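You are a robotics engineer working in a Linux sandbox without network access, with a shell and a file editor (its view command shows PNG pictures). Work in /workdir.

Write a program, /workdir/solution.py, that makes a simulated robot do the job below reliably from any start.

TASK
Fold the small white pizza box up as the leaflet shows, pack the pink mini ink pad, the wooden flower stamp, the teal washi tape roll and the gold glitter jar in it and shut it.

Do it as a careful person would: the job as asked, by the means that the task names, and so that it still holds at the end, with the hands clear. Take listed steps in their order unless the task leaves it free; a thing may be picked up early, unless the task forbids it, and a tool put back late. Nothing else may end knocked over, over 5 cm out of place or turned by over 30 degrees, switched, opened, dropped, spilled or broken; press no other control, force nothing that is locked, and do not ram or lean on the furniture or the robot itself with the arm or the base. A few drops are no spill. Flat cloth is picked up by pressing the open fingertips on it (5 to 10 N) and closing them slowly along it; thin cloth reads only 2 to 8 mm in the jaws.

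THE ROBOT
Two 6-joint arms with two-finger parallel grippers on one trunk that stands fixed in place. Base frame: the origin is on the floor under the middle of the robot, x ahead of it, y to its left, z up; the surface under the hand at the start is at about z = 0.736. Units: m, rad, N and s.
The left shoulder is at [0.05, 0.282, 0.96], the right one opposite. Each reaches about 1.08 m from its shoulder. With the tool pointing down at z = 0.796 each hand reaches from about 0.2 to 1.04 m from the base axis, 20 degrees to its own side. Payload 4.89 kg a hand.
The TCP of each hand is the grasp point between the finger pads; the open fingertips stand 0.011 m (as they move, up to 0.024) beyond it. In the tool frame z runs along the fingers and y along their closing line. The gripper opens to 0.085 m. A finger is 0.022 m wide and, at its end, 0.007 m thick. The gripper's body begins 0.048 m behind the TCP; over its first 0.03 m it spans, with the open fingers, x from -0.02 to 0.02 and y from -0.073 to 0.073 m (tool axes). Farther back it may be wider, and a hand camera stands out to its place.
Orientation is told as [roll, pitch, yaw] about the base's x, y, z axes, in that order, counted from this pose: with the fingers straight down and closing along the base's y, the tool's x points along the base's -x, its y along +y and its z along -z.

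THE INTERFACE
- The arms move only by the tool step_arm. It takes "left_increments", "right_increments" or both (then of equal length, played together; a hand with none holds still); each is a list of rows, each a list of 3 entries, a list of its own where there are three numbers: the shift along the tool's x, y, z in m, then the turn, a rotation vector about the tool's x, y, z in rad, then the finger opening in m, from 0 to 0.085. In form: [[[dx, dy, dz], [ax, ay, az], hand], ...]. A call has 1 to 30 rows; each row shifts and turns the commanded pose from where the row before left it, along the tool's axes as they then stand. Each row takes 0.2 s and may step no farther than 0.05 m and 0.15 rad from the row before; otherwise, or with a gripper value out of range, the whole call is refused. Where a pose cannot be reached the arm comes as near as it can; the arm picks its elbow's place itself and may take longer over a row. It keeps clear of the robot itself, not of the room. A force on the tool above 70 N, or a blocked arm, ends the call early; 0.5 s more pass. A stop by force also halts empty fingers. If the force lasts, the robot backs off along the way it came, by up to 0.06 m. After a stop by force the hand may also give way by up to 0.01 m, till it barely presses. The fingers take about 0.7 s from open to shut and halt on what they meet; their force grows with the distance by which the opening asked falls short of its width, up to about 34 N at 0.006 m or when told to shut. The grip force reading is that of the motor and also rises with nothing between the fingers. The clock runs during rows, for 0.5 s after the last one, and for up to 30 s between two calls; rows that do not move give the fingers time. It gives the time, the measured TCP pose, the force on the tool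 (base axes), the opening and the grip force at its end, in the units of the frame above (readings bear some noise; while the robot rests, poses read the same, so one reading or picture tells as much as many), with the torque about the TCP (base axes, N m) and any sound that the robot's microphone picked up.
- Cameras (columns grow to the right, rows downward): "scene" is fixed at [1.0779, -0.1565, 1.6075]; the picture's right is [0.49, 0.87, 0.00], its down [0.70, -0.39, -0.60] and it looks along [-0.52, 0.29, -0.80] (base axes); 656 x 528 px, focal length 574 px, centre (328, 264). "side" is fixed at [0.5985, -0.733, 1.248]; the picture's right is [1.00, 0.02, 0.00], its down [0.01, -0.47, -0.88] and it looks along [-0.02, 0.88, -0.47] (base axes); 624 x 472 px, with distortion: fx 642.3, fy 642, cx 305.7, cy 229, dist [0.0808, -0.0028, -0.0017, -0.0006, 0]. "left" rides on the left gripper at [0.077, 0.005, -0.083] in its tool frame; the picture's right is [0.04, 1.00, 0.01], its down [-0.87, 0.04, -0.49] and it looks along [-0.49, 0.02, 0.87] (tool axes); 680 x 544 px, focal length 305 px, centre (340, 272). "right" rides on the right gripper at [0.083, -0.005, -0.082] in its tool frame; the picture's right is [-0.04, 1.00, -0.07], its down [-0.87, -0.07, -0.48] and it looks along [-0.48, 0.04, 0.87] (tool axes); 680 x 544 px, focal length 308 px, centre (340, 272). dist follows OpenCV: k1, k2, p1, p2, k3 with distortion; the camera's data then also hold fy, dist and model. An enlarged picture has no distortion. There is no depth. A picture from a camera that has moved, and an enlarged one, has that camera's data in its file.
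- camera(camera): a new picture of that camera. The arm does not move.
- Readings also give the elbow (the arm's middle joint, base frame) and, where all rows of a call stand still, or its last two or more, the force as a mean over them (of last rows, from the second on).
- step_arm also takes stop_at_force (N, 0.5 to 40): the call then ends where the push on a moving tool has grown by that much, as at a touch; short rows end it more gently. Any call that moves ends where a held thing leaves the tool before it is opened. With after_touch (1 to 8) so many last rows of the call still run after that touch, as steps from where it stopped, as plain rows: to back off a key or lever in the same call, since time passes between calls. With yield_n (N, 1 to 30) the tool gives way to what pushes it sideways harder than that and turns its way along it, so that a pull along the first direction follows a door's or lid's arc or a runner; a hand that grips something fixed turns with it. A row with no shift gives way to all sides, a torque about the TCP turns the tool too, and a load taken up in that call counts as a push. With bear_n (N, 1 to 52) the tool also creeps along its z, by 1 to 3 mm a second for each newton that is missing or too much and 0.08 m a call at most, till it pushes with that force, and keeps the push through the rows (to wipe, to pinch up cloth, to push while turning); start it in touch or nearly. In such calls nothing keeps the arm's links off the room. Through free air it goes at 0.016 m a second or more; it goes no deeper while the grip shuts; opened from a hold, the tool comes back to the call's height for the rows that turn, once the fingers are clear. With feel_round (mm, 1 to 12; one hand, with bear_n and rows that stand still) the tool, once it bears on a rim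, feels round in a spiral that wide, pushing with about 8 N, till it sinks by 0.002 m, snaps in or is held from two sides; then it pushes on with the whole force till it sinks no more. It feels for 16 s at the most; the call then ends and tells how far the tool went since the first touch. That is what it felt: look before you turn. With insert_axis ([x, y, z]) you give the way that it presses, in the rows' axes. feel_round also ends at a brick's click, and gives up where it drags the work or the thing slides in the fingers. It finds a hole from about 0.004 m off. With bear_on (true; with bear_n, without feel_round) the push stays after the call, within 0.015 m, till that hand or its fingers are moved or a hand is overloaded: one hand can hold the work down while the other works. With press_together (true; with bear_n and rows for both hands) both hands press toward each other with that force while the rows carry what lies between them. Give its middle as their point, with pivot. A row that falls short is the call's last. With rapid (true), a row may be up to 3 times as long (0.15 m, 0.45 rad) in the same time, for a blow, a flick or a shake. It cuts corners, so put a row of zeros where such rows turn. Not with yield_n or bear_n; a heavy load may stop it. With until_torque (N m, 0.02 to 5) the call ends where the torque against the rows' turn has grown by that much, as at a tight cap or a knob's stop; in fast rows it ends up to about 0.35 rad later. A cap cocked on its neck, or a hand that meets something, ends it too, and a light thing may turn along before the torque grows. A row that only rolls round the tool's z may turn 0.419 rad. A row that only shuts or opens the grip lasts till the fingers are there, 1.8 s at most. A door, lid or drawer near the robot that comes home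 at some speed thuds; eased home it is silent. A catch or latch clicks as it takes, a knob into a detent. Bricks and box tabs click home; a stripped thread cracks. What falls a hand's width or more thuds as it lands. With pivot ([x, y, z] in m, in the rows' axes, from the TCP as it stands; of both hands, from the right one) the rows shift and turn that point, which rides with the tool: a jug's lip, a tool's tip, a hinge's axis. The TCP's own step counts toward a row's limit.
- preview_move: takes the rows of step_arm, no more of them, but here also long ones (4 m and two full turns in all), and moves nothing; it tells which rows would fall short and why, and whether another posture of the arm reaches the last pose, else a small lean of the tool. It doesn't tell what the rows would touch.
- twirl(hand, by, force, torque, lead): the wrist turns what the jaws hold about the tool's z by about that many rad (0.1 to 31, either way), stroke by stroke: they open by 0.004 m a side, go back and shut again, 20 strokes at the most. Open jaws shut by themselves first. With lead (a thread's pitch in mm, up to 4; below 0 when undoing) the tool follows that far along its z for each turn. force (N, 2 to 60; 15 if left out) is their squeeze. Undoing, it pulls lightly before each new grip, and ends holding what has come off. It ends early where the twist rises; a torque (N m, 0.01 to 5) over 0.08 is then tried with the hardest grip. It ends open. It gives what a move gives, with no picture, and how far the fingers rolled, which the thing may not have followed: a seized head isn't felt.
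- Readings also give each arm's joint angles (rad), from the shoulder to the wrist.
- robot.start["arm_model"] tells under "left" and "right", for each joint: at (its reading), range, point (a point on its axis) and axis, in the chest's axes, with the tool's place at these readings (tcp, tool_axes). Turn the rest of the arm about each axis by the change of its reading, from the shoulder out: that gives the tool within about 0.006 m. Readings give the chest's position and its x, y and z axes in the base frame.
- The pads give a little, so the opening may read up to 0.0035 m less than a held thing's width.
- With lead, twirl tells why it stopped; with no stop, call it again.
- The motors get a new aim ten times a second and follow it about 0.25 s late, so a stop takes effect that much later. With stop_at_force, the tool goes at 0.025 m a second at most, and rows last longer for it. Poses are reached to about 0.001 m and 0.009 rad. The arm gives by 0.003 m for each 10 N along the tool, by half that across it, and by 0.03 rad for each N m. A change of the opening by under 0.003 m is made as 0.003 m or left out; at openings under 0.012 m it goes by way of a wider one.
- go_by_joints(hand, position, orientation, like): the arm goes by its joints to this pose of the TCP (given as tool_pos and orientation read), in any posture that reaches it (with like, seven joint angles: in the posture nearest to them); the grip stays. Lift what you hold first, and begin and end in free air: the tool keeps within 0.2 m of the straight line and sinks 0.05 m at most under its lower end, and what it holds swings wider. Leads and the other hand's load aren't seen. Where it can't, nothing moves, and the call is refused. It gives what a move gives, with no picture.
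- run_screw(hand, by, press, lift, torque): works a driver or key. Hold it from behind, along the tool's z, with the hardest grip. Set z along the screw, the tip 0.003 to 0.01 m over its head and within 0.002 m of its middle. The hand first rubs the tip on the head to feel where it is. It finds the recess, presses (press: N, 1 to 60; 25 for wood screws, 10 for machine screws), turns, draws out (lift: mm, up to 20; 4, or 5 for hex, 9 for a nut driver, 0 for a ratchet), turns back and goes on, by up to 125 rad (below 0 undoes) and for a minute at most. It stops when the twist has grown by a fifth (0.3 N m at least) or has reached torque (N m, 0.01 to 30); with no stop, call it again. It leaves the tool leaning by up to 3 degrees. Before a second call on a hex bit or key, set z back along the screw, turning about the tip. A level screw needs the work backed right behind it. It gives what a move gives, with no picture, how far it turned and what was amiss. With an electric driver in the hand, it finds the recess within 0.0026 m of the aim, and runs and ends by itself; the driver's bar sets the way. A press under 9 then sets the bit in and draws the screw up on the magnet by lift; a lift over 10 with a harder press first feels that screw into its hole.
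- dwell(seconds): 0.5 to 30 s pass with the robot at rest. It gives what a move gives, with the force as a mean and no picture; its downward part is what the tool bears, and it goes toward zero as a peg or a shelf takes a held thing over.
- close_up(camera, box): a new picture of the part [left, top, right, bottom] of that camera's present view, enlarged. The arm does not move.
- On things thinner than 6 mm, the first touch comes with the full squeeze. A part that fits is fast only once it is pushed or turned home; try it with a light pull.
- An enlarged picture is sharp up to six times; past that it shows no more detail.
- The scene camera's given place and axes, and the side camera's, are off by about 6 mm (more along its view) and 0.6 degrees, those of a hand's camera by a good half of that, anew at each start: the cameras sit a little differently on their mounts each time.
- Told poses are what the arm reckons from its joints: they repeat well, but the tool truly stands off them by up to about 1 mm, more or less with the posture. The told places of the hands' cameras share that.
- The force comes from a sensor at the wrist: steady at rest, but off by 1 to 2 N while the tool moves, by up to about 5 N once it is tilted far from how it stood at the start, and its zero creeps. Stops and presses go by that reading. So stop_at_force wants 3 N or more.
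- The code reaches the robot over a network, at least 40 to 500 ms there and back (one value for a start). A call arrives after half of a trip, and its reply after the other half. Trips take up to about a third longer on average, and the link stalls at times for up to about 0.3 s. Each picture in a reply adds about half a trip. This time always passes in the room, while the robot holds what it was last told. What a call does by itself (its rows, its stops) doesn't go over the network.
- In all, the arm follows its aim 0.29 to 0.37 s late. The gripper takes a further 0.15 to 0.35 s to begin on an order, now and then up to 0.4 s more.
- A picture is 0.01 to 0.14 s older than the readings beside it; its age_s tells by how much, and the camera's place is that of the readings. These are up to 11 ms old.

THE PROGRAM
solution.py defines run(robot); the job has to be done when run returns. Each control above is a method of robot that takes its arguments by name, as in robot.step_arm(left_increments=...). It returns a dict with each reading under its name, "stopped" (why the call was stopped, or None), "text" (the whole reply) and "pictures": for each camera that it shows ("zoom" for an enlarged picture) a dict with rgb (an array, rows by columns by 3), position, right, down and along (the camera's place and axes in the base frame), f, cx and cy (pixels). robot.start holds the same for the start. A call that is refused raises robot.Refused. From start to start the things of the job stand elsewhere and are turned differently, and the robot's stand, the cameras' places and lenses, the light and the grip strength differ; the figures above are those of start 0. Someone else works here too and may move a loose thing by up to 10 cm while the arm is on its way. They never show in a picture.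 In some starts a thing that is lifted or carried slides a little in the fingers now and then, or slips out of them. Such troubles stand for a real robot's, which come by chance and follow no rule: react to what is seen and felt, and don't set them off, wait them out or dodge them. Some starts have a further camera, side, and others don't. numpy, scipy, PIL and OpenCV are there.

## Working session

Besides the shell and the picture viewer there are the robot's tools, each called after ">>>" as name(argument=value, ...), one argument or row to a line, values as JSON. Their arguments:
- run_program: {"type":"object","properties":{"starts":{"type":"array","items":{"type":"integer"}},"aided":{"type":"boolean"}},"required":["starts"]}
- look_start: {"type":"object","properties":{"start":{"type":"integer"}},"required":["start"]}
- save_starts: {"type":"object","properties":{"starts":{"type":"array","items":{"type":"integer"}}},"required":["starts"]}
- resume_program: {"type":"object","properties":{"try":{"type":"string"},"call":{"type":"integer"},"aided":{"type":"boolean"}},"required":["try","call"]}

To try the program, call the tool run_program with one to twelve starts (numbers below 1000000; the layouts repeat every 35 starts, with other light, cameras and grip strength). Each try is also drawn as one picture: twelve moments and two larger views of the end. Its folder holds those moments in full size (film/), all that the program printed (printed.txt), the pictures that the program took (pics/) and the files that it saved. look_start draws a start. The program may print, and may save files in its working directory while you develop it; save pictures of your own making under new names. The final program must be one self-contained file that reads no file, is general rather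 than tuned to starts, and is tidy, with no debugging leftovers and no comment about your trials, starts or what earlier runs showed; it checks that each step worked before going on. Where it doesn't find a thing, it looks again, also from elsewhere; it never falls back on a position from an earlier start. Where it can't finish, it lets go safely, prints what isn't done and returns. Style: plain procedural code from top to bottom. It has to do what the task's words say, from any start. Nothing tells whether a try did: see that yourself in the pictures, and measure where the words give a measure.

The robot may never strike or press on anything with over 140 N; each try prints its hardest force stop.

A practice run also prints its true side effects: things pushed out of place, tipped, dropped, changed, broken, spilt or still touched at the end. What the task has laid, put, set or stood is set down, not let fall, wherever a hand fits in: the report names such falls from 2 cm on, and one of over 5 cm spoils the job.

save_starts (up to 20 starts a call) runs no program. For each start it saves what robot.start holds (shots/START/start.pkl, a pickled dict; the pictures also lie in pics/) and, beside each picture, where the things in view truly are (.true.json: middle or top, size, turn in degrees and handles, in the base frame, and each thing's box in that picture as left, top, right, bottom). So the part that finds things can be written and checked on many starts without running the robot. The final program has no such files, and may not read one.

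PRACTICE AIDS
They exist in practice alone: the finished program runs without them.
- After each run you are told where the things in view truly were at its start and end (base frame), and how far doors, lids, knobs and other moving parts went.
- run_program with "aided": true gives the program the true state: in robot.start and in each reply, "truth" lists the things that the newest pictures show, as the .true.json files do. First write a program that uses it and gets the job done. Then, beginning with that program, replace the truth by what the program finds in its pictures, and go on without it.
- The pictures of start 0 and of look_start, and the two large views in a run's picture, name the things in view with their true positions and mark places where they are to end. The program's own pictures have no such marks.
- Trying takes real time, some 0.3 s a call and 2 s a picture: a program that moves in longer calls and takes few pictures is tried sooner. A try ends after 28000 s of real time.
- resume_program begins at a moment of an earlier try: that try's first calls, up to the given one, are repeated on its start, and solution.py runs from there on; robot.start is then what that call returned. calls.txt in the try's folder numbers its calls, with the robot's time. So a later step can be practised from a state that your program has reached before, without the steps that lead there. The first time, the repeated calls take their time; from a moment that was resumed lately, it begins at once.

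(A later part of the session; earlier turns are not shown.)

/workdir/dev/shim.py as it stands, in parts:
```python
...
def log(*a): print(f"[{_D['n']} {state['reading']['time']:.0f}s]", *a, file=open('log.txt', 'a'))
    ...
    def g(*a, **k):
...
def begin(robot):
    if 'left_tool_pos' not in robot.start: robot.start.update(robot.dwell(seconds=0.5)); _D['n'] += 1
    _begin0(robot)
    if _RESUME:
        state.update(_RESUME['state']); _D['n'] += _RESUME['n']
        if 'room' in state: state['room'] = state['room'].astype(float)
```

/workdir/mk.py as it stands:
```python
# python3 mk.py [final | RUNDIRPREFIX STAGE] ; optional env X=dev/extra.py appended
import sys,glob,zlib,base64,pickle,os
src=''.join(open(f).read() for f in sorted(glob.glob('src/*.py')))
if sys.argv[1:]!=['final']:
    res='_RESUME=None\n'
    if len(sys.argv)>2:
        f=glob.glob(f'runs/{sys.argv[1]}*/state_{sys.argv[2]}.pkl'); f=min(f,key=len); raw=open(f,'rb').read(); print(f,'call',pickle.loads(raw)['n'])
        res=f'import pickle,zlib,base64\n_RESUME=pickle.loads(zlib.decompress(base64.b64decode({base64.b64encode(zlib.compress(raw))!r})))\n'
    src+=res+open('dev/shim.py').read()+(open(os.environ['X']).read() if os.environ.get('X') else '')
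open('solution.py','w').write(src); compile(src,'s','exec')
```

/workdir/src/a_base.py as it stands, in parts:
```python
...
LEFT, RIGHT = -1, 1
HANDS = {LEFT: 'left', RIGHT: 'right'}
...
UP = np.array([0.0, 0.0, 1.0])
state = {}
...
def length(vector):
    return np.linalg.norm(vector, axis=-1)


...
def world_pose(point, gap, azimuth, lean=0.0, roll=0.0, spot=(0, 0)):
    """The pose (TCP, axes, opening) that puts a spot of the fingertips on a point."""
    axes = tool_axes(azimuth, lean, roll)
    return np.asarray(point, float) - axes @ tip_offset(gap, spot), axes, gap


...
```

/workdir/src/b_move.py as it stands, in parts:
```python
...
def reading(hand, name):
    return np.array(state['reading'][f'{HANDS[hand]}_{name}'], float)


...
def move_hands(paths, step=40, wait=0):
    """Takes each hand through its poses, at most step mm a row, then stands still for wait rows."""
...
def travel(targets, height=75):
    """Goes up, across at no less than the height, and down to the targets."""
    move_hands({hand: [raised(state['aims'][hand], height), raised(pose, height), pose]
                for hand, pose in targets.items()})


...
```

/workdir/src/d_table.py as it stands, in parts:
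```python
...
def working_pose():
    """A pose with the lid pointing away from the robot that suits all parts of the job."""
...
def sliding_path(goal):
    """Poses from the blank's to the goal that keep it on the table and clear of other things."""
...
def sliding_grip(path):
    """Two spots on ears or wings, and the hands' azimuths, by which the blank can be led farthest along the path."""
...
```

```bash
cd /workdir && cut -c1-200 runs/043_start3/log.txt; cut -c1-200 runs/043_start3/trace.txt | sed -n 12,45p; echo; cut -c1-200 runs/043_start22/log.txt;  cut -c1-220 runs/043_start22/trace.txt | tail -4
```

```text
[0 0s] == stage 1 find_blank () [  0.   0. 740. -90.]
[12 10s] search_box (array([397.1, 113.9, 738.3, -98.5]), np.float64(0.907301203562363))
[23 32s] == stage 2 turn_blank () [398.1 110.5 739.6 -98.5]
[23 32s] working_pose [414.1 102.5 739.6 -86. ]
[31 46s] look d [10.8 -1.6  8.2] q0.95 |  true [-0.1  0.1  2.4] y-90 t0
[31 46s] == stage 3 make_room_for ('sides', {'floor': {'pa [408.9 108.9 739.6 -90.3]
[31 46s] == stage 4 raise_side (1,) [408.9 108.9 739.6 -90.3]
[40 68s] look d [ 0.6  5.4 -0.1] q0.89 RS=20 | RS21 true [0.3 0.5 2.4] y-90 t0
[45 98s] >> ['stopped in row 3 (left hand): the held thing left the tool; the commanded pose is now the measured one']
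[49 102s] look d [ 0.3 -0.6  0.2] q0.92 RS=58 | RS85 RBE-9 RFE-9 true [0.7 0.2 2.4] y-90 t0
[56 137s] >> ['stopped in row 3 (left hand): the held thing left the tool; the commanded pose is now the measured one']
[60 142s] look d [0.5 0.4 0.1] q0.92 RS=57 | RS85 RBE-9 RFE-9 true [0.1 0.7 2.4] y-90 t0
[67 176s] >> ['stopped in row 3 (left hand): the held thing left the tool; the commanded pose is now the measured one']
[71 181s] look d [0.8 0.4 0.2] q0.92 RS=58 | RS85 RBE-9 RFE-9 true [ 0.5 -0.1  2.4] y-90 t0
[78 214s] >> ['stopped in row 3 (left hand): the held thing left the tool; the commanded pose is now the measured one']
[82 219s] look d [0.4 1.  0.3] q0.92 RS=58 | RS85 RBE-9 RFE-9 true [0.4 0.5 2.4] y-90 t0
18 l[ 9.4 27.1  9.7] F[0.1 0.6 1.1] g0.0  true [3.7 1.5 3.7] y-98 t0
19 l[ 9.3 27.1  9.4] F[-0.1 -1.   8.5] g0.0  true [3.7 1.5 3.7] y-98 t0
20 l[-86.   29.8 147.6] F[ 0.3  0.9 -0.6] g85.3 r[ 90.5  29.5 159.9] F[0.7 0.3 0.2] g85.3  true [3.7 1.5 2.4] y-98 t0
21  true [3.7 1.5 2.4] y-98 t0
24 l[-92.  100.9  28.2] F[-0.   1.5  0.2] g0.0 r[ 83.8 198.6  29.1] F[0.  0.4 0.2] g0.0  true [ 0.5 -0.   2.4] y-98 t0
25 l[-85.8 102.    7.8] F[ 0.5 -1.2 13.5] g0.0 r[ 78.3 197.1   7.9] F[ 1.5 -1.5 11.4] g0.0  true [ 0.5 -0.   2.4] y-98 t0
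26 l[-100.2   97.9    7.9] F[ 1.5  3.8 15.7] g0.0 r[ 40.3 227.1   7.8] F[ 5.4 -3.9 12.3] g0.0  true [-0.1 11.   2.4] y-90 t0
27 l[-100.1   95.8   24.1] F[ 0.3  0.9 -0.4] g0.0 r[ 38.5 227.6  25.2] F[0.7 0.5 0. ] g0.0  true [-0.1 11.   2.4] y-90 t0
28 l[-85.8  29.7 147.4] F[-0.3  0.8 -0.3] g85.3 r[ 86.2  29.8 148.1] F[-0.3  0.6  0.4] g85.3  true [-0.1 11.   2.4] y-90 t0
29  true [-0.1 11.   2.4] y-90 t0
32 l[-42.   -1.   18.7] F[-0.   0.8 -0.1] g70.3  true [-0.1  0.1  2.4] y-90 t0
33 l[-40.1   0.6   7.1] F[-0.3 -1.8 33.4] g72.0  true [-0.1  0.1  2.4] y-90 t0
34 r[105.1  -1.   22. ] F[ 0.2 -0.1  0.4] g39.9  true [-0.1  0.1  2.4] y-90 t0
35 r[88.7 -0.4  4.5] F[17.1  1.1  1.6] g42.0  true [-5.1  1.1  2.4] y-90 t0
36 r[74.  -0.5 34.1] F[14.4  0.4  9.1] g41.6 RS50 true [-5.1  1.1  2.4] y-90 t0
37 r[106.4  -0.4  59.3] F[ 0.2  0.2 -0.2] g39.9 RS21 true [-5.1  1.1  2.4] y-90 t0
38 r[ 85.9  -0.6 149.3] F[0.8 0.5 0.1] g85.3 RS21 true [-5.1  1.1  2.4] y-90 t0
39 RS21 true [-5.1  1.1  2.4] y-90 t0
41 r[105.5  -1.   20.1] F[0.3 0.1 0.4] g40.7 RS21 true [0.3 0.5 2.4] y-90 t0
42 r[32.5 -1.4 25.6] F[ 9.1 -1.8  9.7] g41.6 RS140 RBE-10 RFE-10 true [0.3 0.5 2.4] y-90 t0
43 RS143 RBE-21 RFE-21 true [0.3 0.5 2.4] y-90 t0
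44 r[86.7 -1.1 63.6] F[ 0.5 -0.2 -0.2] g40.7 RS85 RBE-9 RFE-9 true [0.3 0.5 2.4] y-90 t0
45 l[-34.9  -0.8  92. ] F[ 0.1  0.6 -0.8] g69.5 r[87.  -0.7 96.9] F[ 0.3 -0.1  0.1] g40.7 RS85 RBE-9 RFE-9 true [1.3 0.5 2.4] y-90 t0
46 l[-87.9  -0.  154.9] F[ 0.2  0.5 -0.6] g85.3 r[ 86.   -0.  149.7] F[0.3 0.4 0.3] g85.3 RS85 RBE-9 RFE-9 true [1.3 0.5 2.4] y-90 t0
47 RS85 RBE-9 RFE-9 true [1.3 0.5 2.4] y-90 t0
50 l[-42.5   0.6  19.3] F[ 0.3  1.1 -0.1] g70.3 RS85 RBE-9 RFE-9 true [0.7 0.2 2.4] y-90 t0
51 l[-40.    1.1   7.1] F[ 0.6 -2.8 34.5] g71.6 RS85 RBE-9 RFE-9 true [0.7 0.2 2.4] y-90 t0
52 r[106.7  -0.2  21. ] F[2.1 0.4 3.7] g42.8 RS42 RBE-5 RFE-4 true [-0.3  0.2  2.4] y-90 t0
53 r[31.3 -0.4 25.5] F[ 5.8 -0.4  7.7] g41.2 RS142 RBE-16 RFE-16 true [-0.3  0.2  2.4] y-90 t0
54 RS143 RBE-20 RFE-20 true [-0.3  1.2  2.4] y-90 t0
55 r[87.  -0.6 63.9] F[ 0.2 -0.2 -0.1] g40.3 RS85 RBE-9 RFE-9 true [-0.3  1.2  2.4] y-90 t0
56 l[-39.6   0.1  93. ] F[-0.   0.9 -0.1] g73.9 r[87.1 -0.8 97.1] F[ 0.4  0.3 -0.1] g40.3 RS85 RBE-9 RFE-9 true [-0.3  1.2  2.4] y-90 t0
57 l[-88.3  -0.1 155. ] F[ 0.4  0.3 -0.4] g85.3 r[ 85.6   0.2 149.2] F[0.6 0.5 0.1] g85.3 RS85 RBE-9 RFE-9 true [-0.3  1.2  2.4] y-90 t0
58 RS85 RBE-9 RFE-9 true [-0.3  1.2  2.4] y-90 t0

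[0 0s] == stage 1 find_blank () [  0.   0. 740. -90.]
[12 12s] search_box (array([650.8, 171.3, 742.3,  57.2]), np.float64(0.7965631436738967))
[22 32s] == stage 2 turn_blank () [646.2 168.2 746.9  57.3]
[22 32s] working_pose [598.2 184.2 746.9 -82. ]
[25 44s] >> ['stopped in row 20 (left hand): the force on the tool passed its limit at 70 N (the readings are from after the stop); the commanded pose is now the measured one']
20  true [-5.9  3.1  2.1] y57 t0
23 l[ 82.6 197.8  28.7] F[ 0.2  0.6 -0.3] g0.0 r[ 98.5 -98.9  29.4] F[ 0.1 -0.2  0.7] g0.0  true [-0.8  0.9  2.1] y57 t0
24 l[ 79.  193.5   8. ] F[-1.8  1.9 13.1] g0.0 r[102.6 -94.8   8.3] F[-0.5  0.4  8.2] g0.0  true [-0.8  0.9  2.1] y57 t0
25 l[170.1  92.8   5.6] F[0.  2.2 1.1] g0.0 r[   0.  -131.     8.5] F[-0.1  0.   1.4] g0.0  true [-21.8  -5.4   2.1] y25 t0
```

View /workdir/runs/043_start22/film.png

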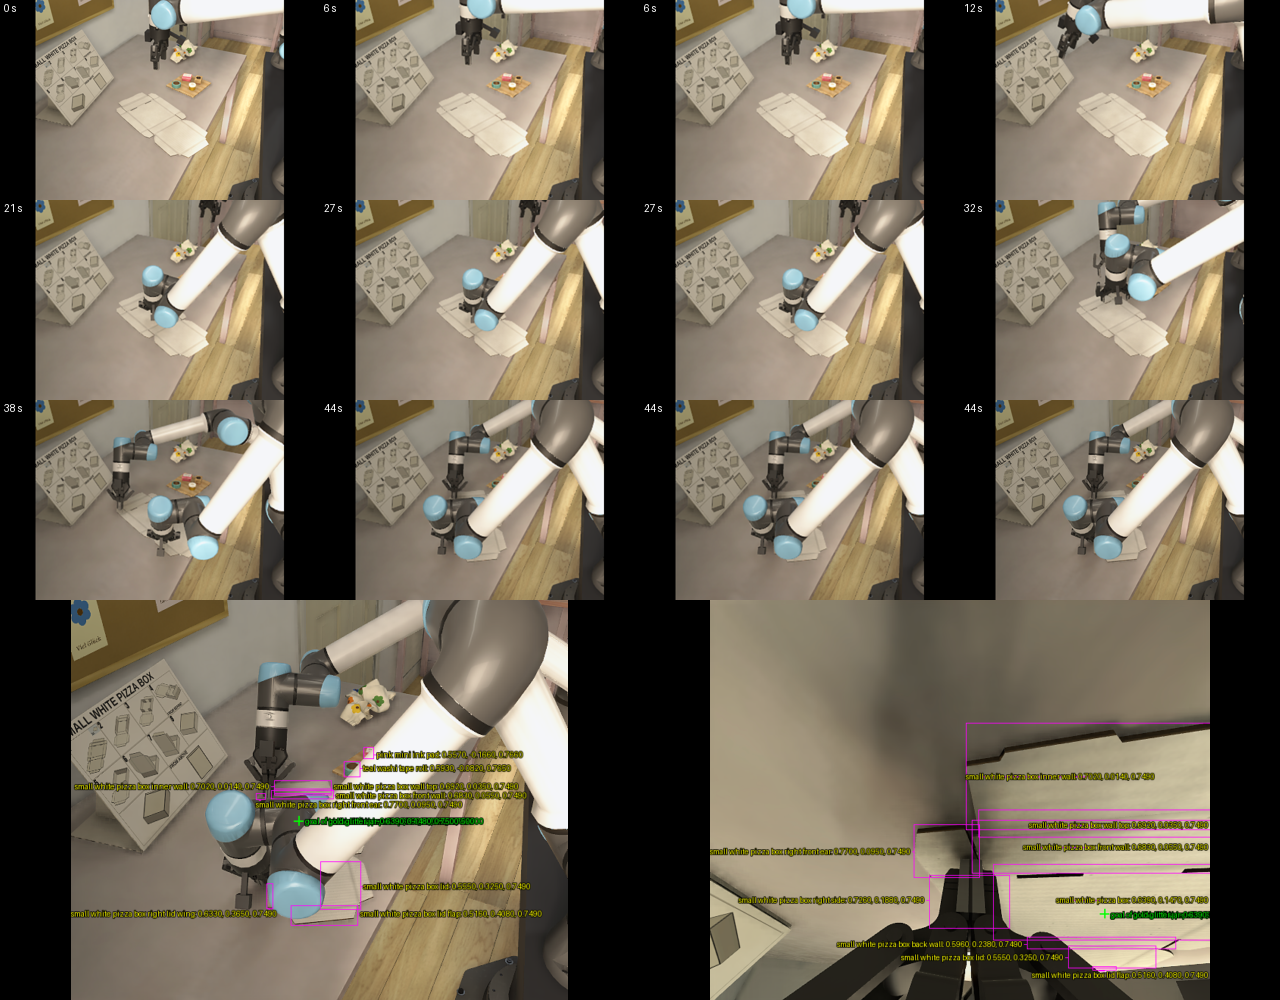

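```bash
cd /workdir && ls runs/043_start22; tail -5 runs/043_start22/calls.txt | cut -c1-400; sed -n '/^13[0-9] /,/^172/p' runs/043_start0/trace.txt | sed 's/LS8. RS8. LBE.. RBE.. //' | cut -c1-200
```

```text
calls.txt
film
film.png
log.txt
pics
printed.txt
solution.py
state_1.pkl
state_2.pkl
trace.txt
views.pkl
21 32.3 s camera
22 32.7 s camera
23 37.6 s step_arm
24 39.2 s step_arm
25 43.9 s step_arm
130 l[-0.8 39.  25.5] F[-1.2 -0.5  0.3] g0.0 LFE79 RFE80 true [-0.1 -0.2  1.6] y-85 t0
131 l[ 5.  39.4  7.4] F[  0.2 -10.2  41.7] g0.0 LFE79 RFE80 true [ 0.9 -0.2  1.6] y-85 t0
132 r[   0.2 -153.3   22.7] F[ 1.   0.  -0.3] g40.0 LFE79 RFE80 IW26 true [-0.1 -0.2  1.6] y-85 t0
133 r[   0.2 -127.8    5.2] F[ 0.3 -4.1  1. ] g40.7 LFE79 RFE80 WT6 IW42 true [-0.   0.8  1.6] y-85 t0
134 r[   0.3 -110.    34.5] F[ 2.  -1.5 -0.9] g40.5 LFE79 RFE80 FW18 WT10 IW48 true [-0.   0.8  1.6] y-85 t0
135 r[  -0.5 -153.8   58.5] F[ 1.  -0.3 -0.1] g40.0 LFE79 RFE80 FW4 IW27 true [-0.   0.8  1.6] y-85 t0
136 r[ 86.4 -60.2 149.7] F[-0.1  0.1  0.1] g85.1 LFE79 RFE80 FW4 true [0.1 1.8 1.6] y-85 t0
137 LFE79 RFE80 FW4 true [0.1 1.8 1.6] y-85 t0
139 r[  -0.2 -181.8   18.2] F[ 0.8 -0.2  0.2] g0.0 LFE79 RFE80 FW4 IW27 true [-0.5 -0.6  1.6] y-85 t0
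140 r[  -0.9 -140.7   25.8] F[ 0.2 -4.   1.7] g0.0 LFE79 RFE80 FW9 WT12 IW70 true [-0.5 -0.6  1.6] y-85 t0
141 r[ -0.2 -64.3  52.3] F[-0.3 -2.2  3.7] g0.0 LFE101 RFE101 FW92 WT12 IW64 true [-0.5 -0.6  1.6] y-85 t0
142 r[ -0.4 -69.1  53.3] F[ 0.9 -0.7  4.3] g12.8 LFE91 RFE91 FW91 WT12 IW67 true [-0.5 -0.6  1.6] y-85 t0
143 r[ -0.4 -73.3  53.7] F[-1.   0.6  4.3] g19.6 LFE91 RFE91 FW91 WT11 IW67 true [-0.5 -0.6  1.6] y-85 t0
144 r[ -0.3 -77.   53.2] F[-1.7  0.1  4.7] g27.5 LFE91 RFE91 FW91 WT11 IW68 true [-0.5 -0.6  1.6] y-85 t0
145 r[ -0.2 -68.5  45.3] F[ 2.9 -2.3  5. ] g28.8 LFE93 RFE93 FW91 WT12 IW72 true [-0.4  0.4  1.6] y-85 t0
146 r[ -0.4 -68.6  37.6] F[ 1.5 -1.2  6.3] g29.3 LFE104 RFE104 FW92 WT13 IW92 true [-0.4  0.4  1.6] y-85 t0
147 r[ -0.5 -68.2  36.2] F[ 3.8 -2.1 15.9] g30.8 LFE104 RFE104 FW92 WT13 IW95 true [-0.4  0.4  1.6] y-85 t0
148 r[ -0.5 -68.9  36.4] F[ 6.3 -3.8 23.5] g28.4 LFE102 RFE102 FW92 WT12 IW99 true [-0.4  0.4  1.6] y-85 t0
149 r[ -0.4 -70.8  24.7] F[0.6 0.4 2. ] g24.0 LFE90 RFE90 FW90 WT9 IW126 true [-0.4  0.4  1.6] y-85 t0
150 r[ -0.3 -70.9  23.8] F[1.3 2.4 4.6] g23.1 LFE90 RFE90 FW90 WT9 IW128 true [-0.4  0.4  1.6] y-85 t0
151 r[ -0.2 -71.7  22.9] F[-1.1  5.4  6.7] g22.0 LFE90 RFE90 FW90 WT14 IW128 true [-0.4  0.4  1.6] y-85 t0
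152 r[ -0.1 -73.7  21.2] F[-0.3  3.8  6.7] g19.6 LFE90 RFE90 FW90 WT24 IW126 true [-0.5 -0.6  1.6] y-85 t0
153 r[ -0.1 -72.5  11.8] F[-0.5  4.3  2.8] g24.4 LFE90 RFE90 FW91 WT25 IW126 true [-0.5 -0.6  1.6] y-85 t0
154 r[ -0.2 -79.4  10.2] F[ 0.4 -2.  -0.3] g17.2 LFE90 RFE90 FW91 WT38 IW127 true [ 0.2 -5.6  1.6] y-86 t0
155 l[-50.  -75.8  68.3] F[-0.7  0.2 -0.3] g0.0 LFE90 RFE90 FW91 WT58 IW121 true [-0.4  0.4  3.6] y-86 t1
156 l[-49.5 -74.7  53.3] F[-0.5  0.  -0.3] g0.0 LFE90 RFE90 FW91 WT58 IW121 true [0.6 0.4 3.6] y-86 t1
157 r[  0.9 -78.9  10.6] F[ 0.5 -0.4  0.6] g13.6 LFE90 RFE90 FW90 WT49 IW122 true [ 1.4 -2.7  1.6] y-85 t0
158 r[  0.8 -79.   11.1] F[0.6 0.4 0.4] g9.2 LFE90 RFE90 FW91 WT58 IW122 true [ 0.5 -0.6  3.6] y-85 t1
159 r[  0.8 -79.   11.1] F[0.7 0.4 0.2] g13.2 LFE90 RFE90 FW90 WT53 IW119 true [ 0.4 -2.6  1.6] y-85 t0
160 r[  0.7 -79.1  11. ] F[0.4 0.4 0.1] g9.2 LFE90 RFE90 FW91 WT58 IW122 true [ 0.5 -0.6  2.6] y-85 t1
161 r[  0.8 -79.1  11. ] F[ 0.1 -0.   0.9] g13.6 LFE90 RFE90 FW90 WT48 IW122 true [ 0.4 -2.6  1.6] y-85 t0
162 r[  0.9 -79.1  10.8] F[ 0.6 -0.8 -0.1] g9.2 LFE90 RFE90 FW91 WT58 IW122 true [ 0.5 -0.6  2.6] y-86 t1
163 r[  0.1 -78.2  11.1] F[ 0.9 -0.5 -0.3] g12.8 LFE90 RFE90 FW90 WT53 IW119 true [ 0.5 -1.6  1.6] y-85 t0
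164 r[  0.9 -79.1  11.1] F[ 0.7 -0.4 -0.5] g9.2 LFE90 RFE90 FW91 WT58 IW122 true [ 0.5 -0.6  2.6] y-85 t1
165 r[  0.1 -78.3  11.2] F[0.2 0.8 0.4] g12.8 LFE90 RFE90 FW90 WT53 IW119 true [ 0.5 -1.6  1.6] y-85 t0
166 r[  0.3 -78.7  11. ] F[0.3 0.2 0.2] g9.2 LFE90 RFE90 FW91 WT58 IW122 true [ 0.5 -0.6  2.6] y-85 t1
167 r[  0.3 -78.7  11.2] F[0.5 0.1 0.5] g12.8 LFE90 RFE90 FW90 WT53 IW118 true [ 0.4 -2.6  1.6] y-85 t0
168 r[  0.3 -79.   11.1] F[0.6 0.1 0. ] g9.2 LFE90 RFE90 FW91 WT58 IW122 true [ 0.5 -0.6  2.6] y-85 t1
169 l[-50.3 -75.8  88.2] F[-1.1  0.4 -1.1] g0.0 LFE90 RFE90 FW91 WT58 IW121 true [ 0.5 -0.6  2.6] y-85 t0
170 r[  0.4 -79.   11.1] F[ 0.2 -0.1 -0.2] g40.0 LFE84 RFE84 FW57 WT32 IW75 true [0.  5.4 1.6] y-85 t0
171 l[-87.2   0.6 161.3] F[-1.  -0.8 -0.9] g85.1 r[ 86.6  -1.1 150.1] F[-0.3 -1.1  0.6] g84.7 LFE84 RFE83 FW53 WT32 IW74 true [0.1 6.4 1.6] y-85 t0
172 LFE84 RFE83 FW53 WT32 IW74 true [0.1 6.4 1.6] y-85 t0
```

```bash
cd /workdir && grep -v 'held thing' runs/043_start27/log.txt | cut -c1-190; sed -n '/^2[0-9] /,/^45/p' runs/043_start27/trace.txt | head -24 | cut -c1-190
```

```text
[0 0s] == stage 1 find_blank () [  0.   0. 740. -90.]
[12 11s] search_box (array([815.9, 207.8, 751.5,  -4.9]), np.float64(0.6691265566966168))
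[25 34s] == stage 2 turn_blank () [823.2 203.3 746.3  -5.2]
[25 34s] working_pose [615.2 147.3 746.3 -78. ]
[34 57s] search_box (array([649.8, 138.6, 746.3, -63.8]), np.float64(0.9420990094657917))
[38 63s] look d [-173.6  -65.1  -58.6] q0.93 |  true [0.4 0.3 1.7] y-64 t0
[46 76s] search_box (array([624. , 145.4, 746.3, -74.5]), np.float64(0.9254030290542091))
[46 76s] look d [-25.6   7.1 -10.7] q0.93 |  true [ 0.3 -0.1  1.7] y-74 t0
[46 76s] == stage 3 make_room_for ('sides', {'floor': {'pa [624.  145.4 746.3 -74.5]
[46 76s] == stage 4 raise_side (1,) [624.  145.4 746.3 -74.5]
[55 102s] look d [-0.2  3.4  0.1] q0.94 RS=22 | RS22 true [-0.1  0.3  1.7] y-74 t0
[64 136s] look d [ 0.2 -0.5  0.2] q0.92 RS=84 | RS84 true [ 0.3 -0.   1.7] y-74 t0
[64 136s] == stage 5 raise_side (-1,) [623.9 148.3 746.3 -74.2]
[73 159s] look d [ 2.8 -5.4 -0. ] q0.89 LS=20 | LS21 RS84 true [-0.   0.2  1.7] y-74 t0
[82 193s] look d [0.2 1.  0. ] q0.86 LS=86 | LS86 RS84 LBE-9 LFE-9 true [-0.1  0.1  1.7] y-74 t0
[82 193s] == stage 6 fold_ears (-1,) [627.  143.9 746.3 -74.2]
[98 229s] look d [ 0.6 -0.   0. ] q0.92 LS=86 LFE=80 LBE=79 | LS86 RS84 LBE80 LFE80 true [-0.1  0.5  1.7] y-74 t0
[98 229s] == stage 7 fold_ears (1,) [627.6 143.8 746.3 -74.1]
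[114 266s] look d [ 0.2  0.3 -0.1] q0.92 RS=84 RFE=81 RBE=80 | LS86 RS84 LBE80 RBE81 LFE80 RFE81 true [0.2 0.2 1.7] y-74 t0
[114 266s] == stage 8 make_room_for ('front', ['floor', 'fro [627.7 144.1 746.3 -74.2]
[121 276s] look d [-1.3  2.4  0.7] q0.91 | LS86 RS84 LBE80 RBE81 LFE80 RFE81 true [-0.3  0.7  1.7] y-74 t0
[121 276s] == stage 9 fold_front () [642.4 130.5 746.3 -73.5]
[130 298s] search_box (array([650.7, 132.7, 746.3, -73.6]), np.float64(0.9687536042748075))
[130 298s] look d [ 8.2  2.2 -0.1] q0.97 IW=12 | LS86 RS84 LBE80 RBE81 LFE80 RFE81 true [-0.5 -0.6  1.7] y-74 t0
[134 304s] look d [-2.7  0.1 -0. ] q0.93 FW=-2 LS=86 RS=85 LBE=82 RBE=82 | LS86 RS84 LBE80 RBE81 LFE80 RFE81 IW27 true [-0.5 -0.9  1.7] y-74 t0
[143 325s] look d [ 1.  -0.  -0.2] q0.97 IW=42 | LS86 RS84 LBE80 RBE81 LFE80 RFE81 FW6 true [-0.2  0.   1.7] y-74 t0
[179 398s] look d [6.2 1.6 0.2] q0.89 FW=89 LS=85 RS=85 LBE=81 RBE=81 | LS86 RS84 LBE80 RBE81 LFE84 RFE82 FW53 WT32 IW75 true [-0.6 -0.   1.7] y-74 t0
[179 398s] == stage 10 make_room_for ('lid', ['back', 'lid',  [655.2 134.4 746.3 -73.7]
[186 410s] look d [ 8.8  0.6 -0.3] q0.93 | LS86 RS84 LBE80 RBE81 LFE84 RFE82 FW52 WT32 IW74 true [-0.3 -0.9  1.7] y-74 t0
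[186 410s] == stage 11 fold_back_wall () [615.9 127.  746.3 -74. ]
[194 441s] == stage 12 crease_lid_panel (('wing', 1), 1, (72.35, [615.9 127.  746.3 -74. ]
[203 463s] look d [ 0.4 10.2  1.5] q0.91 RW=3 | LS86 RS84 LBE80 RBE80 LFE84 true [-0.3 -1.3  1.7] y-72 t0
[207 467s] look d [-0.7  0.4 -0.1] q0.87 RW=2 | LS86 RS84 LBE80 RBE80 RFE82 true [ 0.3 -0.8  1.7] y-72 t0
[216 492s] look d [0.5 3.8 0.2] q0.89 RW=33 | LS86 RS84 LBE80 RBE80 LFE84 RW33 true [-0.  -1.2  1.7] y-72 t0
20 l[ 8.9 25.3  3.2] F[-1.2  1.4 -0.7] g0.0  true [ 7.4 -3.2 -3.5] y-5 t0
21 l[ 8.6 25.6  2.8] F[-1.6  1.7  4. ] g0.0  true [ 7.4 -3.2 -3.5] y-5 t0
22 l[-42.2 104.7 147.5] F[-0.7  0.9 -0.8] g85.3 r[ -35.1 -105.1  160.1] F[-0.2 -0.4 -0.8] g85.3  true [ 7.4 -3.2  1.7] y-5 t0
23  true [ 7.4 -3.2  1.7] y-5 t0
26 l[-94.5  96.2  28.3] F[-0.4  1.  -0.3] g0.0 r[ 96.9 -97.4  29.5] F[ 0.4 -0.4 -0.6] g0.0  true [-0.3  0.7  1.7] y-5 t0
27 l[-92.4  90.5   7.7] F[-3.5 -0.2 10.1] g0.0 r[ 98.4 -91.8   8.1] F[-0.4 -0.   6.7] g0.0  true [-0.3  0.7  1.7] y-5 t0
28 l[-123.5   95.4    7.6] F[-0.1  5.6 10.2] g0.0 r[-125.1 -167.3    8.2] F[4.5 0.2 7.7] g0.0  true [-104.6  -33.9    1.7] y-40 t0
29 l[-130.4   39.8    7.7] F[-1.9  6.1  9.2] g0.0 r[-264.5 -187.6    8. ] F[ 4.2 -0.4  8.7] g0.0  true [-165.7  -79.6    1.7] y-64 t0
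30 l[-131.3   37.5   25.3] F[-1.   0.9 -1.1] g0.0 r[-266.8 -187.6   25.8] F[ 0.2  0.1 -0.7] g0.0  true [-166.6  -80.7    1.7] y-64 t0
31 l[-42.2 105.  148.6] F[-0.7  0.3 -0.7] g84.7 r[ -39.6 -104.4  148. ] F[ 0.3 -0.3 -0.6] g85.3  true [-166.6  -80.7    1.7] y-64 t0
32  true [-166.6  -80.7    1.7] y-64 t0
35 l[-90.3  31.8 160.3] F[-1.   0.  -0.8] g84.7 r[ 90.1  28.2 159.9] F[0.7 0.5 0. ] g85.3  true [ 0.7 -0.1  1.7] y-64 t0
36  true [ 0.7 -0.1  1.7] y-64 t0
39 l[-92.5  98.3  28.3] F[-1.3  0.2 -0.9] g0.0 r[  93.1 -100.1   29. ] F[ 0.9  0.1 -0.5] g0.0  true [0.4 0.3 1.7] y-64 t0
40 l[-87.   96.2   7.6] F[-2.7 -5.2 11.6] g0.0 r[ 87.8 -98.4   7.9] F[-0.2 -1.7  9.7] g0.0  true [0.4 0.3 1.7] y-64 t0
41 l[-84.3  92.6   7.4] F[-4.6  2.4 10.7] g0.0 r[  37.9 -144.1    7.7] F[3.7 3.  8.9] g0.0  true [-17.  -19.    1.7] y-74 t0
42 l[-83.1  90.2  24.6] F[-1.5 -0.8 -0.8] g0.0 r[  36.3 -145.9   25.4] F[ 0.4  0.  -1. ] g0.0  true [-17.4 -19.9   1.7] y-74 t0
43 l[-85.7  31.8 147.7] F[-1.  -0.1 -0.7] g85.3 r[ 85.2  28.4 148.2] F[ 0.4  0.1 -0.7] g85.3  true [-17.4 -19.9   1.7] y-74 t0
44  true [-17.4 -19.9   1.7] y-74 t0
47 l[-43.4  -1.4  18.5] F[-1.  -0.7 -0.4] g70.4  true [ 0.3 -0.1  1.7] y-74 t0
48 l[-40.4  -0.    6.4] F[-0.7 -3.1 24.4] g73.1  true [ 0.3 -0.1  1.7] y-74 t0
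49 r[104.7  -0.4  21.8] F[0.2 0.1 0. ] g40.1  true [ 0.3 -0.1  1.7] y-74 t0
50 r[90.1  0.9  4.2] F[16.9  0.5  2.6] g43.2  true [-2.5  0.7  1.7] y-74 t0
51 r[74.6  1.2 34.4] F[13.6 -0.4  8.1] g42.8 RS51 true [-3.5  1.   1.7] y-74 t0
```

```bash
cd /workdir && cat dev/stages.py | cut -c1-260; ls runs | tr '\n' ' '
```

```text
HAND={1:'right',-1:'left'}
def mv(h,path,**kw): return go(**{h:path},**kw)
def up(h,z=110):
    p=S[h][0].copy(); p[2]=max(p[2],W(0,0,z)[2]); mv(h,(p,))
def hold(h,x,y,az,lean=30,g=0.07,press=12):
    R=TR(az,lean); off=(11,0,0)
    mv(h,[at((x,y,70),R,g,off),at((x,y,9),R,g,off)])
    mv(h,at((x,y,3-press),R,g,off),v=0.004,wait=1)
def edge_lift(h,hinge,out,L,pre=14,top=48,g=0.04,roll=10,k=1):
    """hinge: xy on crease; out: azimuth of the panel"""
    R=TR(out+90*k,0,roll*k); off=(0,-g*500*k,0); d=np.array([*cs(out),0]); H=np.array([*hinge,0.]); Z=np.array([0,0,1.])
    mv(h,[at(H+d*(L+6)+Z*70,R,g,off),at(H+d*(L+6)+Z*6,R,g,off)])
    mv(h,[at(H+d*(L+5)+Z*0.6,R,g,off),at(H+d*(L-pre)+Z*0.6,R,g,off)],v=0.003,wait=2); rep('push',h)
    mv(h,[at(H+d*(L*cs(a)[0]-pre)+Z*(0.9+0.92*L*cs(a)[1]),R,g,off) for a in np.arange(4,top+1,4)],v=0.01,wait=1); rep('lift',h)
    return R,g,off,d,H,Z
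def side(s,holdt=14):
    h=HAND[s]
    hold(HAND[-s],-s*50,0,90-90*s)
    R,g,off,d,H,Z=edge_lift(h,(s*76.5,0),90-90*s,39.5,k=s)
    refit()
    arc=lambda a,r=32: at(H+d*(r*cs(a)[0]+1.5*cs(a)[1])+Z*(1.5+r*cs(a)[1]-1.5*cs(a)[0]),R,g,off)
    mv(h,[at(H+d*46+Z*26,R,g,off),at(H+d*46+Z*4,R,g,off)],v=0.015); rep('rel',h)
    mv(h,[at(H+d*35+Z*5,R,g,off),at(H+d*26+Z*16,R,g,off)]+[arc(a) for a in range(60,151,15)],v=0.006); rep('over',h)
    dwell(holdt)
    mv(h,[arc(a) for a in (120,100,80,60)]+[at(H+d*30+Z*60,R,g,off)],v=0.01); rep('free',h)
def ear(s,e,al=84,top=156):
    h=HAND[s]; R=TR(90+90*s,12)
    u=np.array([s*cs(al)[0],0,cs(al)[1]]); n=np.array([-s*cs(al)[1],0,cs(al)[0]]); Y=np.array([0,e,0.]); H=np.array([s*76.5,e*78.2,1.5])
    def P(b,r=30,ht=13):
        c,sn=cs(b); return at(H+u*ht+r*(Y*c+n*sn)-13.5*(n*c-Y*sn),R,0.0)
    mv(h,[P(-32,ht=65),P(-32)])
    mv(h,[P(b) for b in np.linspace(0,top,14)],v=0.01,wait=2); rep('ear',h)
    mv(h,[P(top-30),P(top-60),P(top-90),P(top-95,ht=65)],v=0.015); rep('free')
def chain(fw,wt,iw,r,n):
    p=np.array([-81.6,1.5]); 
    for a,L in ((fw,39.1),(fw+wt,6.6),(fw+wt+iw,r)): p=p+L*np.array([-cs(a)[0],cs(a)[1]])
    return p+n*np.array([-cs(a)[1],-cs(a)[0]])

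def nudge(s):
    h=HAND[s]; R=TR(90+90*s,12); P=lambda x,z: at((s*x,0,z),R,0.0,(-11,0,0))
    mv(h,[P(100,65),P(100,28)]); mv(h,P(75.5,28),v=0.006,wait=8); rep('nudge',h); mv(h,[P(95,28),P(95,70)],v=0.02); rep('free')
def front_roll(h='right'):
    B=lambda y,z,g=0.0,roll=0: at((0,y,z),TR(180,0,roll),g,(0,-g*500,0))
    mv(h,[B(-182,50),B(-182,4)],wait=2)
    mv(h,[B(y-11,z) for y,z in [(-160,5),(-153,16),(-145.7,22),(-137,24),(-129,25)]],v=0.004,wait=1); rep('v',h)
    N=lambda *a: B(*(chain(*a,8)-[5,7.5]))
    mv(h,[N(*a) for a in [(12,14,72,25),(35,14,70,27),(60,14,70,28),(75,14,72,28),(81,14,78,28)]],v=0.005,wait=1); rep('r',h)
    mark('rolled')
    y,z=chain(81,14,78,28,8)-[5,7.5]
    mv(h,B(y,z,0,5)); 
    for g in [.013,.02,.028]: mv(h,B(y,z,g,5),v=0.002,wait=1)
    rep(g,h)
    for ps,roll in [(0,-15),(15,-20),(30,-20),(42,-15),(52,-10),(62,-5),(71,0)]:
        c,s=cs(ps); y=-80.5+24*c+1.5*s+ps/18; z=46-26*s+1.5*c-ps/18
        mv(h,B(y,z,(y+84)/1000/cs(roll)[0],roll),v=0.003,wait=2); rep(ps,h)
    zoom('side',W(0,-80,25),0.08)
    mark('astride')
    mv(h,at((0,-78.2,16),TR(180),0.0),wait=4); rep('sq',h); print(S['r']['right_grip_width'])
    zoom('side',W(0,-80,25),0.08)
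    mv(h,(None,None,0.03),wait=3); rep('open',h)
    mark('front')
def crease(h,hinge,out,L,k,top,t,pre=16):
    R,g,off,d,H,Z=edge_lift(h,hinge,out,L,pre=pre,top=56,k=k)
    mv(h,[at(H+d*(L+7)+Z*26,R,g,off)],v=0.015); refit(); rep('rel',h)
    arc=lambda a,r=L-6: at(H+d*(r*cs(a)[0]+1.5*cs(a)[1])+Z*(1.5+r*cs(a)[1]-1.5*cs(a)[0]),R,g,off)
    mv(h,[at(H+d*(L+7)+Z*4,R,g,off)],v=0.015)
    mv(h,[at(H+d*.88*L+Z*4,R,g,off),at(H+d*.66*L+Z*.4*L,R,g,off)]+[arc(a) for a in np.linspace(60,top,8)],v=0.006); rep('over',h)
    dwell(t)
    mv(h,[arc(a) for a in np.linspace(top,50,5)]+[at(H+d*30+Z*60,R,g,off)],v=0.01); rep('free',h)
def lidpt(a,r,n):
    c,s=cs(a); b=min(a,90)
    return 81.6+39.1*cs(b)[0]+r*c+n*s, 1.5+39.1*cs(b)[1]+r*s-n*c
def tray_lift(h='right',top=100):
    g=0.06
    B=lambda y,z,roll=10: at((0,y,z),TR(180,0,-roll),g,(0,g*500,0))
    up(h,110)
    mv(h,[B(-95,90),B(-95,2)]); mv(h,B(-79,2),v=0.004,wait=1); rep('push','left','right')
    A=lambda a: B(81.6-164.7*cs(a)[0]+4-a/15,2+164.7*cs(a)[1]-min(a/3,15))
    for a0,a1 in ((5,15),(20,30),(35,60),(65,top)):
        mv(h,[A(a) for a in range(a0,a1+1,5)],v=0.02,wait=1); rep(a1,'left','right')
    dwell(10); rep('held','right')
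    mv(h,[A(a) for a in range(top,34,-5)],v=0.02,wait=1); rep('rel','right')
    up(h,220); up('left',110); rep('free')
003_start4 004_start0 005_start0 006_start0 007_start0 008_start0 009_start0 010_start0 011_start0 012_start0 013_start0 014_start0 014_start18 014_start23 014_start30 014_start35 014_start6 015_start0 016_start0 017_start0 018_start0 019_start0 020_start0 021_start0 022_start0 023_start0 024_start0 025_start0 026_start0 027_start0 028_start0 029_start0 030_start0 031_start0 032_start0 033_start0 034_start0 035_start0 036_start0 037_start0 038_start0 039_start0 040_start0 041_start0 042_start13 042_start22 042_start27 042_start3 042_start31 042_start8 043_start0 043_start22 043_start27 043_start3 
```

```bash
cd /workdir && cat > dev/x1.py <<'EOF'
def run(robot):
    begin(robot)
    goal = working_pose(); grip = sliding_grip(sliding_path(goal))
    log({h:(g[0][0],g[0][-1],len(g[0]),g[1]) for h,g in grip.items()})
    def poses(z):
        return {hand: [world_pose(point + UP * z, 0, azimuth, 27, spot=(11, 0)) for point in track] for hand, (track, azimuth) in grip.items()}
    travel({hand: track[0] for hand, track in poses(12).items()}, 90)
    move_hands({hand: track[:1] for hand, track in poses(-2).items()}, step=4)
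    P=poses(-2)
    try:
        for i in range(1,len(P[1])):
            move_hands({h:P[h][i:i+1] for h in HANDS}, step=12)
            log(i,reading(LEFT,'joint angles') if 'left_joint angles' in state['reading'] else list(state['reading']))
            if max(length(reading(h,'ft_force')) for h in HANDS)>35: break
    except Blocked as e: log(e)
EOF
X=dev/x1.py python3 mk.py 043_start22 2
```

```text
runs/043_start22/state_2.pkl call 22
```

>>> resume_program(
  try="043_start22",
  call=22,
  aided=true,
)

```text
start 22: the program ran to its end; ended at 67 s after 25 calls; force stops 0; side effects: kit box front is still touched; picture: runs/044_start22/film.png
truly, at the start (base frame, m): small white pizza box middle [0.645, 0.168, 0.749], turned 57.0 degrees; pink mini ink pad middle [0.557, -0.166, 0.766], turned -176.0 degrees; small white pizza box inside top [0.644, 0.169, 0.75], turned 57.0 degrees; wooden flower stamp middle [0.492, -0.156, 0.769], turned -90.0 degrees; teal washi tape roll middle [0.593, -0.082, 0.765], turned 54.0 degrees; gold glitter jar middle [0.508, -0.08, 0.77], turned 126.0 degrees; flowered tea towel middle [0.653, -0.485, 0.769], its own corners [[0.658, -0.335, 0.748], [0.709, -0.47, 0.75], [0.586, -0.557, 0.749], [0.673, -0.486, 0.811]], 22% lying open; small white pizza box back wall middle [0.56, 0.222, 0.749], turned to -0.0 degrees (shut 90.0, open 0.0); small white pizza box left back ear middle [0.509, 0.141, 0.749], turned to 0.0 degrees (shut 90.0, open 0.0); small white pizza box left side middle [0.593, 0.087, 0.749], turned to 0.0 degrees (shut 90.0, open 0.0); small white pizza box right back ear middle [0.612, 0.303, 0.749], turned to 0.0 degrees (shut 90.0, open 0.0); small white pizza box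 right side middle [0.697, 0.249, 0.749], turned to 0.0 degrees (shut 90.0, open 0.0); small white pizza box lid middle [0.479, 0.274, 0.749], turned to 0.0 degrees (shut 90.0, open 0.0); small goods board middle [0.536, -0.124, 0.752], turned 159.0 degrees; small white pizza box front wall middle [0.73, 0.113, 0.749], turned to -0.0 degrees (shut 90.0, open 0.0); small white pizza box left lid wing middle [0.43, 0.203, 0.749], turned to 0.0 degrees (shut 90.0, open 0.0)
truly, at the end (base frame, m): small white pizza box middle [0.541, 0.149, 0.749], turned -7.0 degrees; pink mini ink pad middle [0.555, -0.17, 0.766], turned -175.0 degrees; small white pizza box inside top [0.541, 0.15, 0.75], turned -7.0 degrees; wooden flower stamp middle [0.49, -0.16, 0.769], turned -89.0 degrees; teal washi tape roll middle [0.59, -0.085, 0.765], turned 55.0 degrees; gold glitter jar middle [0.505, -0.084, 0.77], turned 127.0 degrees; small white pizza box right front ear middle [0.624, 0.036, 0.749], turned to 0.0 degrees (shut 90.0, open 0.0); small white pizza box wall top middle [0.526, 0.026, 0.749], turned to 0.2 degrees (shut 90.0, open 0.0); small white pizza box front wall middle [0.529, 0.048, 0.749], turned to -0.0 degrees (shut 90.0, open 0.0); small white pizza box inner wall middle [0.523, 0.003, 0.749], turned to 0.0 degrees (shut 90.0, open 0.0); small white pizza box right side middle [0.636, 0.137, 0.749], turned to 0.0 degrees (shut 90.0, open 0.0); small white pizza box left front ear middle [0.434, 0.059, 0.749], turned to 0.0 degrees (shut 90.0, open 0.0); small white pizza box right back ear middle [0.648, 0.237, 0.749], turned to 0.0 degrees (shut 90.0, open 0.0); small goods board middle [0.533, -0.128, 0.752], turned 159.0 degrees; small white pizza box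 left side middle [0.446, 0.16, 0.749], turned to 0.0 degrees (shut 90.0, open 0.0); small white pizza box right lid wing middle [0.651, 0.337, 0.749], turned to 0.0 degrees (shut 90.0, open 0.0)
truly, parts that move: small white pizza box back wall turns from 90 (shut) to 0 (open) degrees: -0 at the start, -0 to 0.1 on the way, -0 at the end; small white pizza box left back ear turns from 90 (shut) to 0 (open) degrees: 0 at the start, 0 to 0 on the way, 0 at the end; small white pizza box left side turns from 90 (shut) to 0 (open) degrees: 0 at the start, 0 to 0 on the way, 0 at the end; small white pizza box right back ear turns from 90 (shut) to 0 (open) degrees: 0 at the start, 0 to 0 on the way, 0 at the end; small white pizza box right side turns from 90 (shut) to 0 (open) degrees: 0 at the start, 0 to 0 on the way, 0 at the end; small white pizza box lid turns from 90 (shut) to 0 (open) degrees: 0 at the start, -0.1 to 0 on the way, 0 at the end; small white pizza box front wall turns from 90 (shut) to 0 (open) degrees: -0 at the start, -0 to -0 on the way, -0 at the end; small white pizza box left lid wing turns from 90 (shut) to 0 (open) degrees: 0 at the start, 0 to 0 on the way, 0 at the end
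```

```bash
cd /workdir && d=$(ls -d runs/* | tail -1); echo $d; cut -c1-250 $d/log.txt | head -5; cut -c1-200 $d/trace.txt
```

```text
runs/044_start22
[22 33s] working_pose [598.2 184.2 746.9 -82. ]
[22 33s] {-1: (array([525. , 349.6, 746.9]), array([810.2, 218.4, 746.9]), 24, np.float64(-79.07171118179092)), 1: (array([783.1, 194.4, 746.9]), array([574.6,  30.9, 746.9]), 24, np.float64(100.92828881820908))}
[25 39s] 1 [-0.4  0.4  0.   2.3  2.6  1.1 -1.8]
[26 40s] 2 [-0.4  0.4  0.   2.2  2.5  1.1 -1.8]
[27 42s] 3 [-0.4  0.4  0.   2.2  2.5  1.1 -1.8]
23 l[ 83.4 197.7  27.9] F[ 0.6  0.7 -0.8] g0.0 r[ 99.2 -98.6  29.7] F[-0.3  0.1  1. ] g0.0  true [-0.8  0.9  2.1] y57 t0
24 l[ 78.9 193.    7.9] F[-1.5  2.  13. ] g0.0 r[103.2 -94.8   8.2] F[-1.1  1.5  8.5] g0.0  true [-0.8  0.9  2.1] y57 t0
25 l[ 92.2 184.6   8. ] F[-4.4  4.5 13.8] g0.0 r[  93.  -103.6    8.2] F[3.9 1.5 7.8] g0.0  true [-2.  -1.1  2.1] y54 t0
26 l[105.9 174.9   8.1] F[-2.9  6.5 13. ] g0.0 r[  81.4 -111.3    8.3] F[3.3 0.9 6.7] g0.0  true [-4.  -3.5  2.1] y50 t0
27 l[118.  163.8   7.8] F[-3.2  5.7 12.8] g0.0 r[  69.1 -118.2    8.4] F[3.4 1.6 7.4] g0.0  true [-5.6 -4.6  2.1] y46 t0
28 l[130.1 152.2   7.8] F[-2.7  7.  12.8] g0.0 r[  56.5 -123.5    8.3] F[ 2.5 -0.5  7.2] g0.0  true [-7.3 -5.7  2.1] y42 t0
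29 l[140.8 139.2   7.9] F[-1.6  6.7 12.2] g0.0 r[  43.5 -127.3    8.3] F[3.7 1.1 7.4] g0.0  true [-9.6 -5.9  2.1] y38 t0
30 l[150.7 126.4   7.9] F[-2.4  6.2 12.3] g0.0 r[  30.3 -130.6    8.3] F[ 3.4 -0.5  7.1] g0.0  true [-11.2  -7.    2.1] y34 t0
31 l[160.7 113.    7.9] F[-1.2  5.9 11.8] g0.0 r[  17.3 -131.     8.3] F[4.2 0.2 8.7] g0.0  true [-13.2  -5.9   2.1] y30 t0
32 l[168.   99.3   7.7] F[-1.3  7.2 12.6] g0.0 r[   4.4 -131.3    8.1] F[ 3.7 -0.2  9.8] g0.0  true [-15.9  -5.3   2.1] y26 t0
33 l[174.5  84.8   5.2] F[0.6 6.3 7.1] g0.0 r[  -8.2 -130.3    8.2] F[4.8 0.6 9.3] g0.0  true [-20.1  -4.4   2.1] y23 t0
34 l[180.4  69.8   5.5] F[-1.   6.7  7.9] g0.0 r[ -20.5 -127.     8.1] F[ 4.5 -0.5  9.5] g0.0  true [-28.9  -1.7   2.1] y22 t0
35 l[184.3  54.5   5.3] F[-0.9  6.2  7.2] g0.0 r[ -33.4 -123.2    8.2] F[ 4.4 -1.9  9.8] g0.0  true [-37.4   2.3   2.1] y20 t0
36 l[185.3  38.2   5.5] F[0.6 4.  4.3] g0.0 r[ -47.  -118.8    8.2] F[ 5.  -1.1 10.5] g0.0  true [-47.3   6.6   2.1] y19 t0
37 l[185.9  22.8   5.4] F[1.  5.1 5.5] g0.0 r[ -60.1 -113.1    8.4] F[ 4.5 -1.9 11. ] g0.0  true [-55.   11.2   2.1] y17 t0
38 l[185.    7.2   5.3] F[0.6 4.9 4.8] g0.0 r[ -72.4 -106.9    8.2] F[ 5.8 -2.1 11. ] g0.0  true [-56.4  15.1   2.1] y13 t0
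39 l[182.3  -8.4   5.4] F[1.5 4.5 5.3] g0.0 r[-84.7 -99.    8.2] F[ 5.2 -1.8 10.4] g0.0  true [-56.8  19.6   2.1] y9 t0
40 l[179.2 -23.5   5.6] F[0.9 5.  6. ] g0.0 r[-95.  -90.2   8.4] F[ 4.2 -2.3  8.1] g0.0  true [-57.3  24.    2.1] y6 t0
41 l[175.1 -38.1   5.4] F[1.4 4.9 4.8] g0.0 r[-105.6  -80.6    8.2] F[ 3.8 -2.6  8.7] g0.0  true [-58.3  29.3   2.1] y3 t0
42 l[170.  -52.4   5.3] F[2.2 4.7 5.1] g0.0 r[-113.7  -69.6    8.1] F[ 3.4 -3.4  9. ] g0.0  true [-59.9  35.4   2.1] y0 t0
43 l[163.6 -66.2   5.4] F[1.8 4.2 4.8] g0.0 r[-121.9  -58.2    8.1] F[ 2.9 -3.5  9.1] g0.0  true [-62.   42.4   2.1] y-2 t0
44 l[155.3 -80.    5.2] F[3.1 5.1 6.9] g0.0 r[-129.3  -47.3    8.2] F[ 3.3 -4.2  9.9] g0.0  true [-65.5  49.7   2.1] y-4 t0
45 l[145.3 -93.8   5.6] F[3.1 3.8 4.9] g0.0 r[-136.1  -35.5    8.1] F[ 2.9 -4.2  9.3] g0.0  true [-68.7  58.3   2.1] y-5 t0
46 l[ 135.1 -105.7    5.4] F[2.7 4.  5.2] g0.0 r[-142.   -23.6    8.1] F[ 1.4 -4.   9.2] g0.0  true [-70.5  66.7   2.1] y-6 t0
47 l[ 123.8 -117.5    5.5] F[3.3 4.9 6.7] g0.0 r[-146.2  -10.5    8.2] F[ 1.9 -4.1  9.6] g0.0  true [-73.1  78.1   2.1] y-7 t0
```

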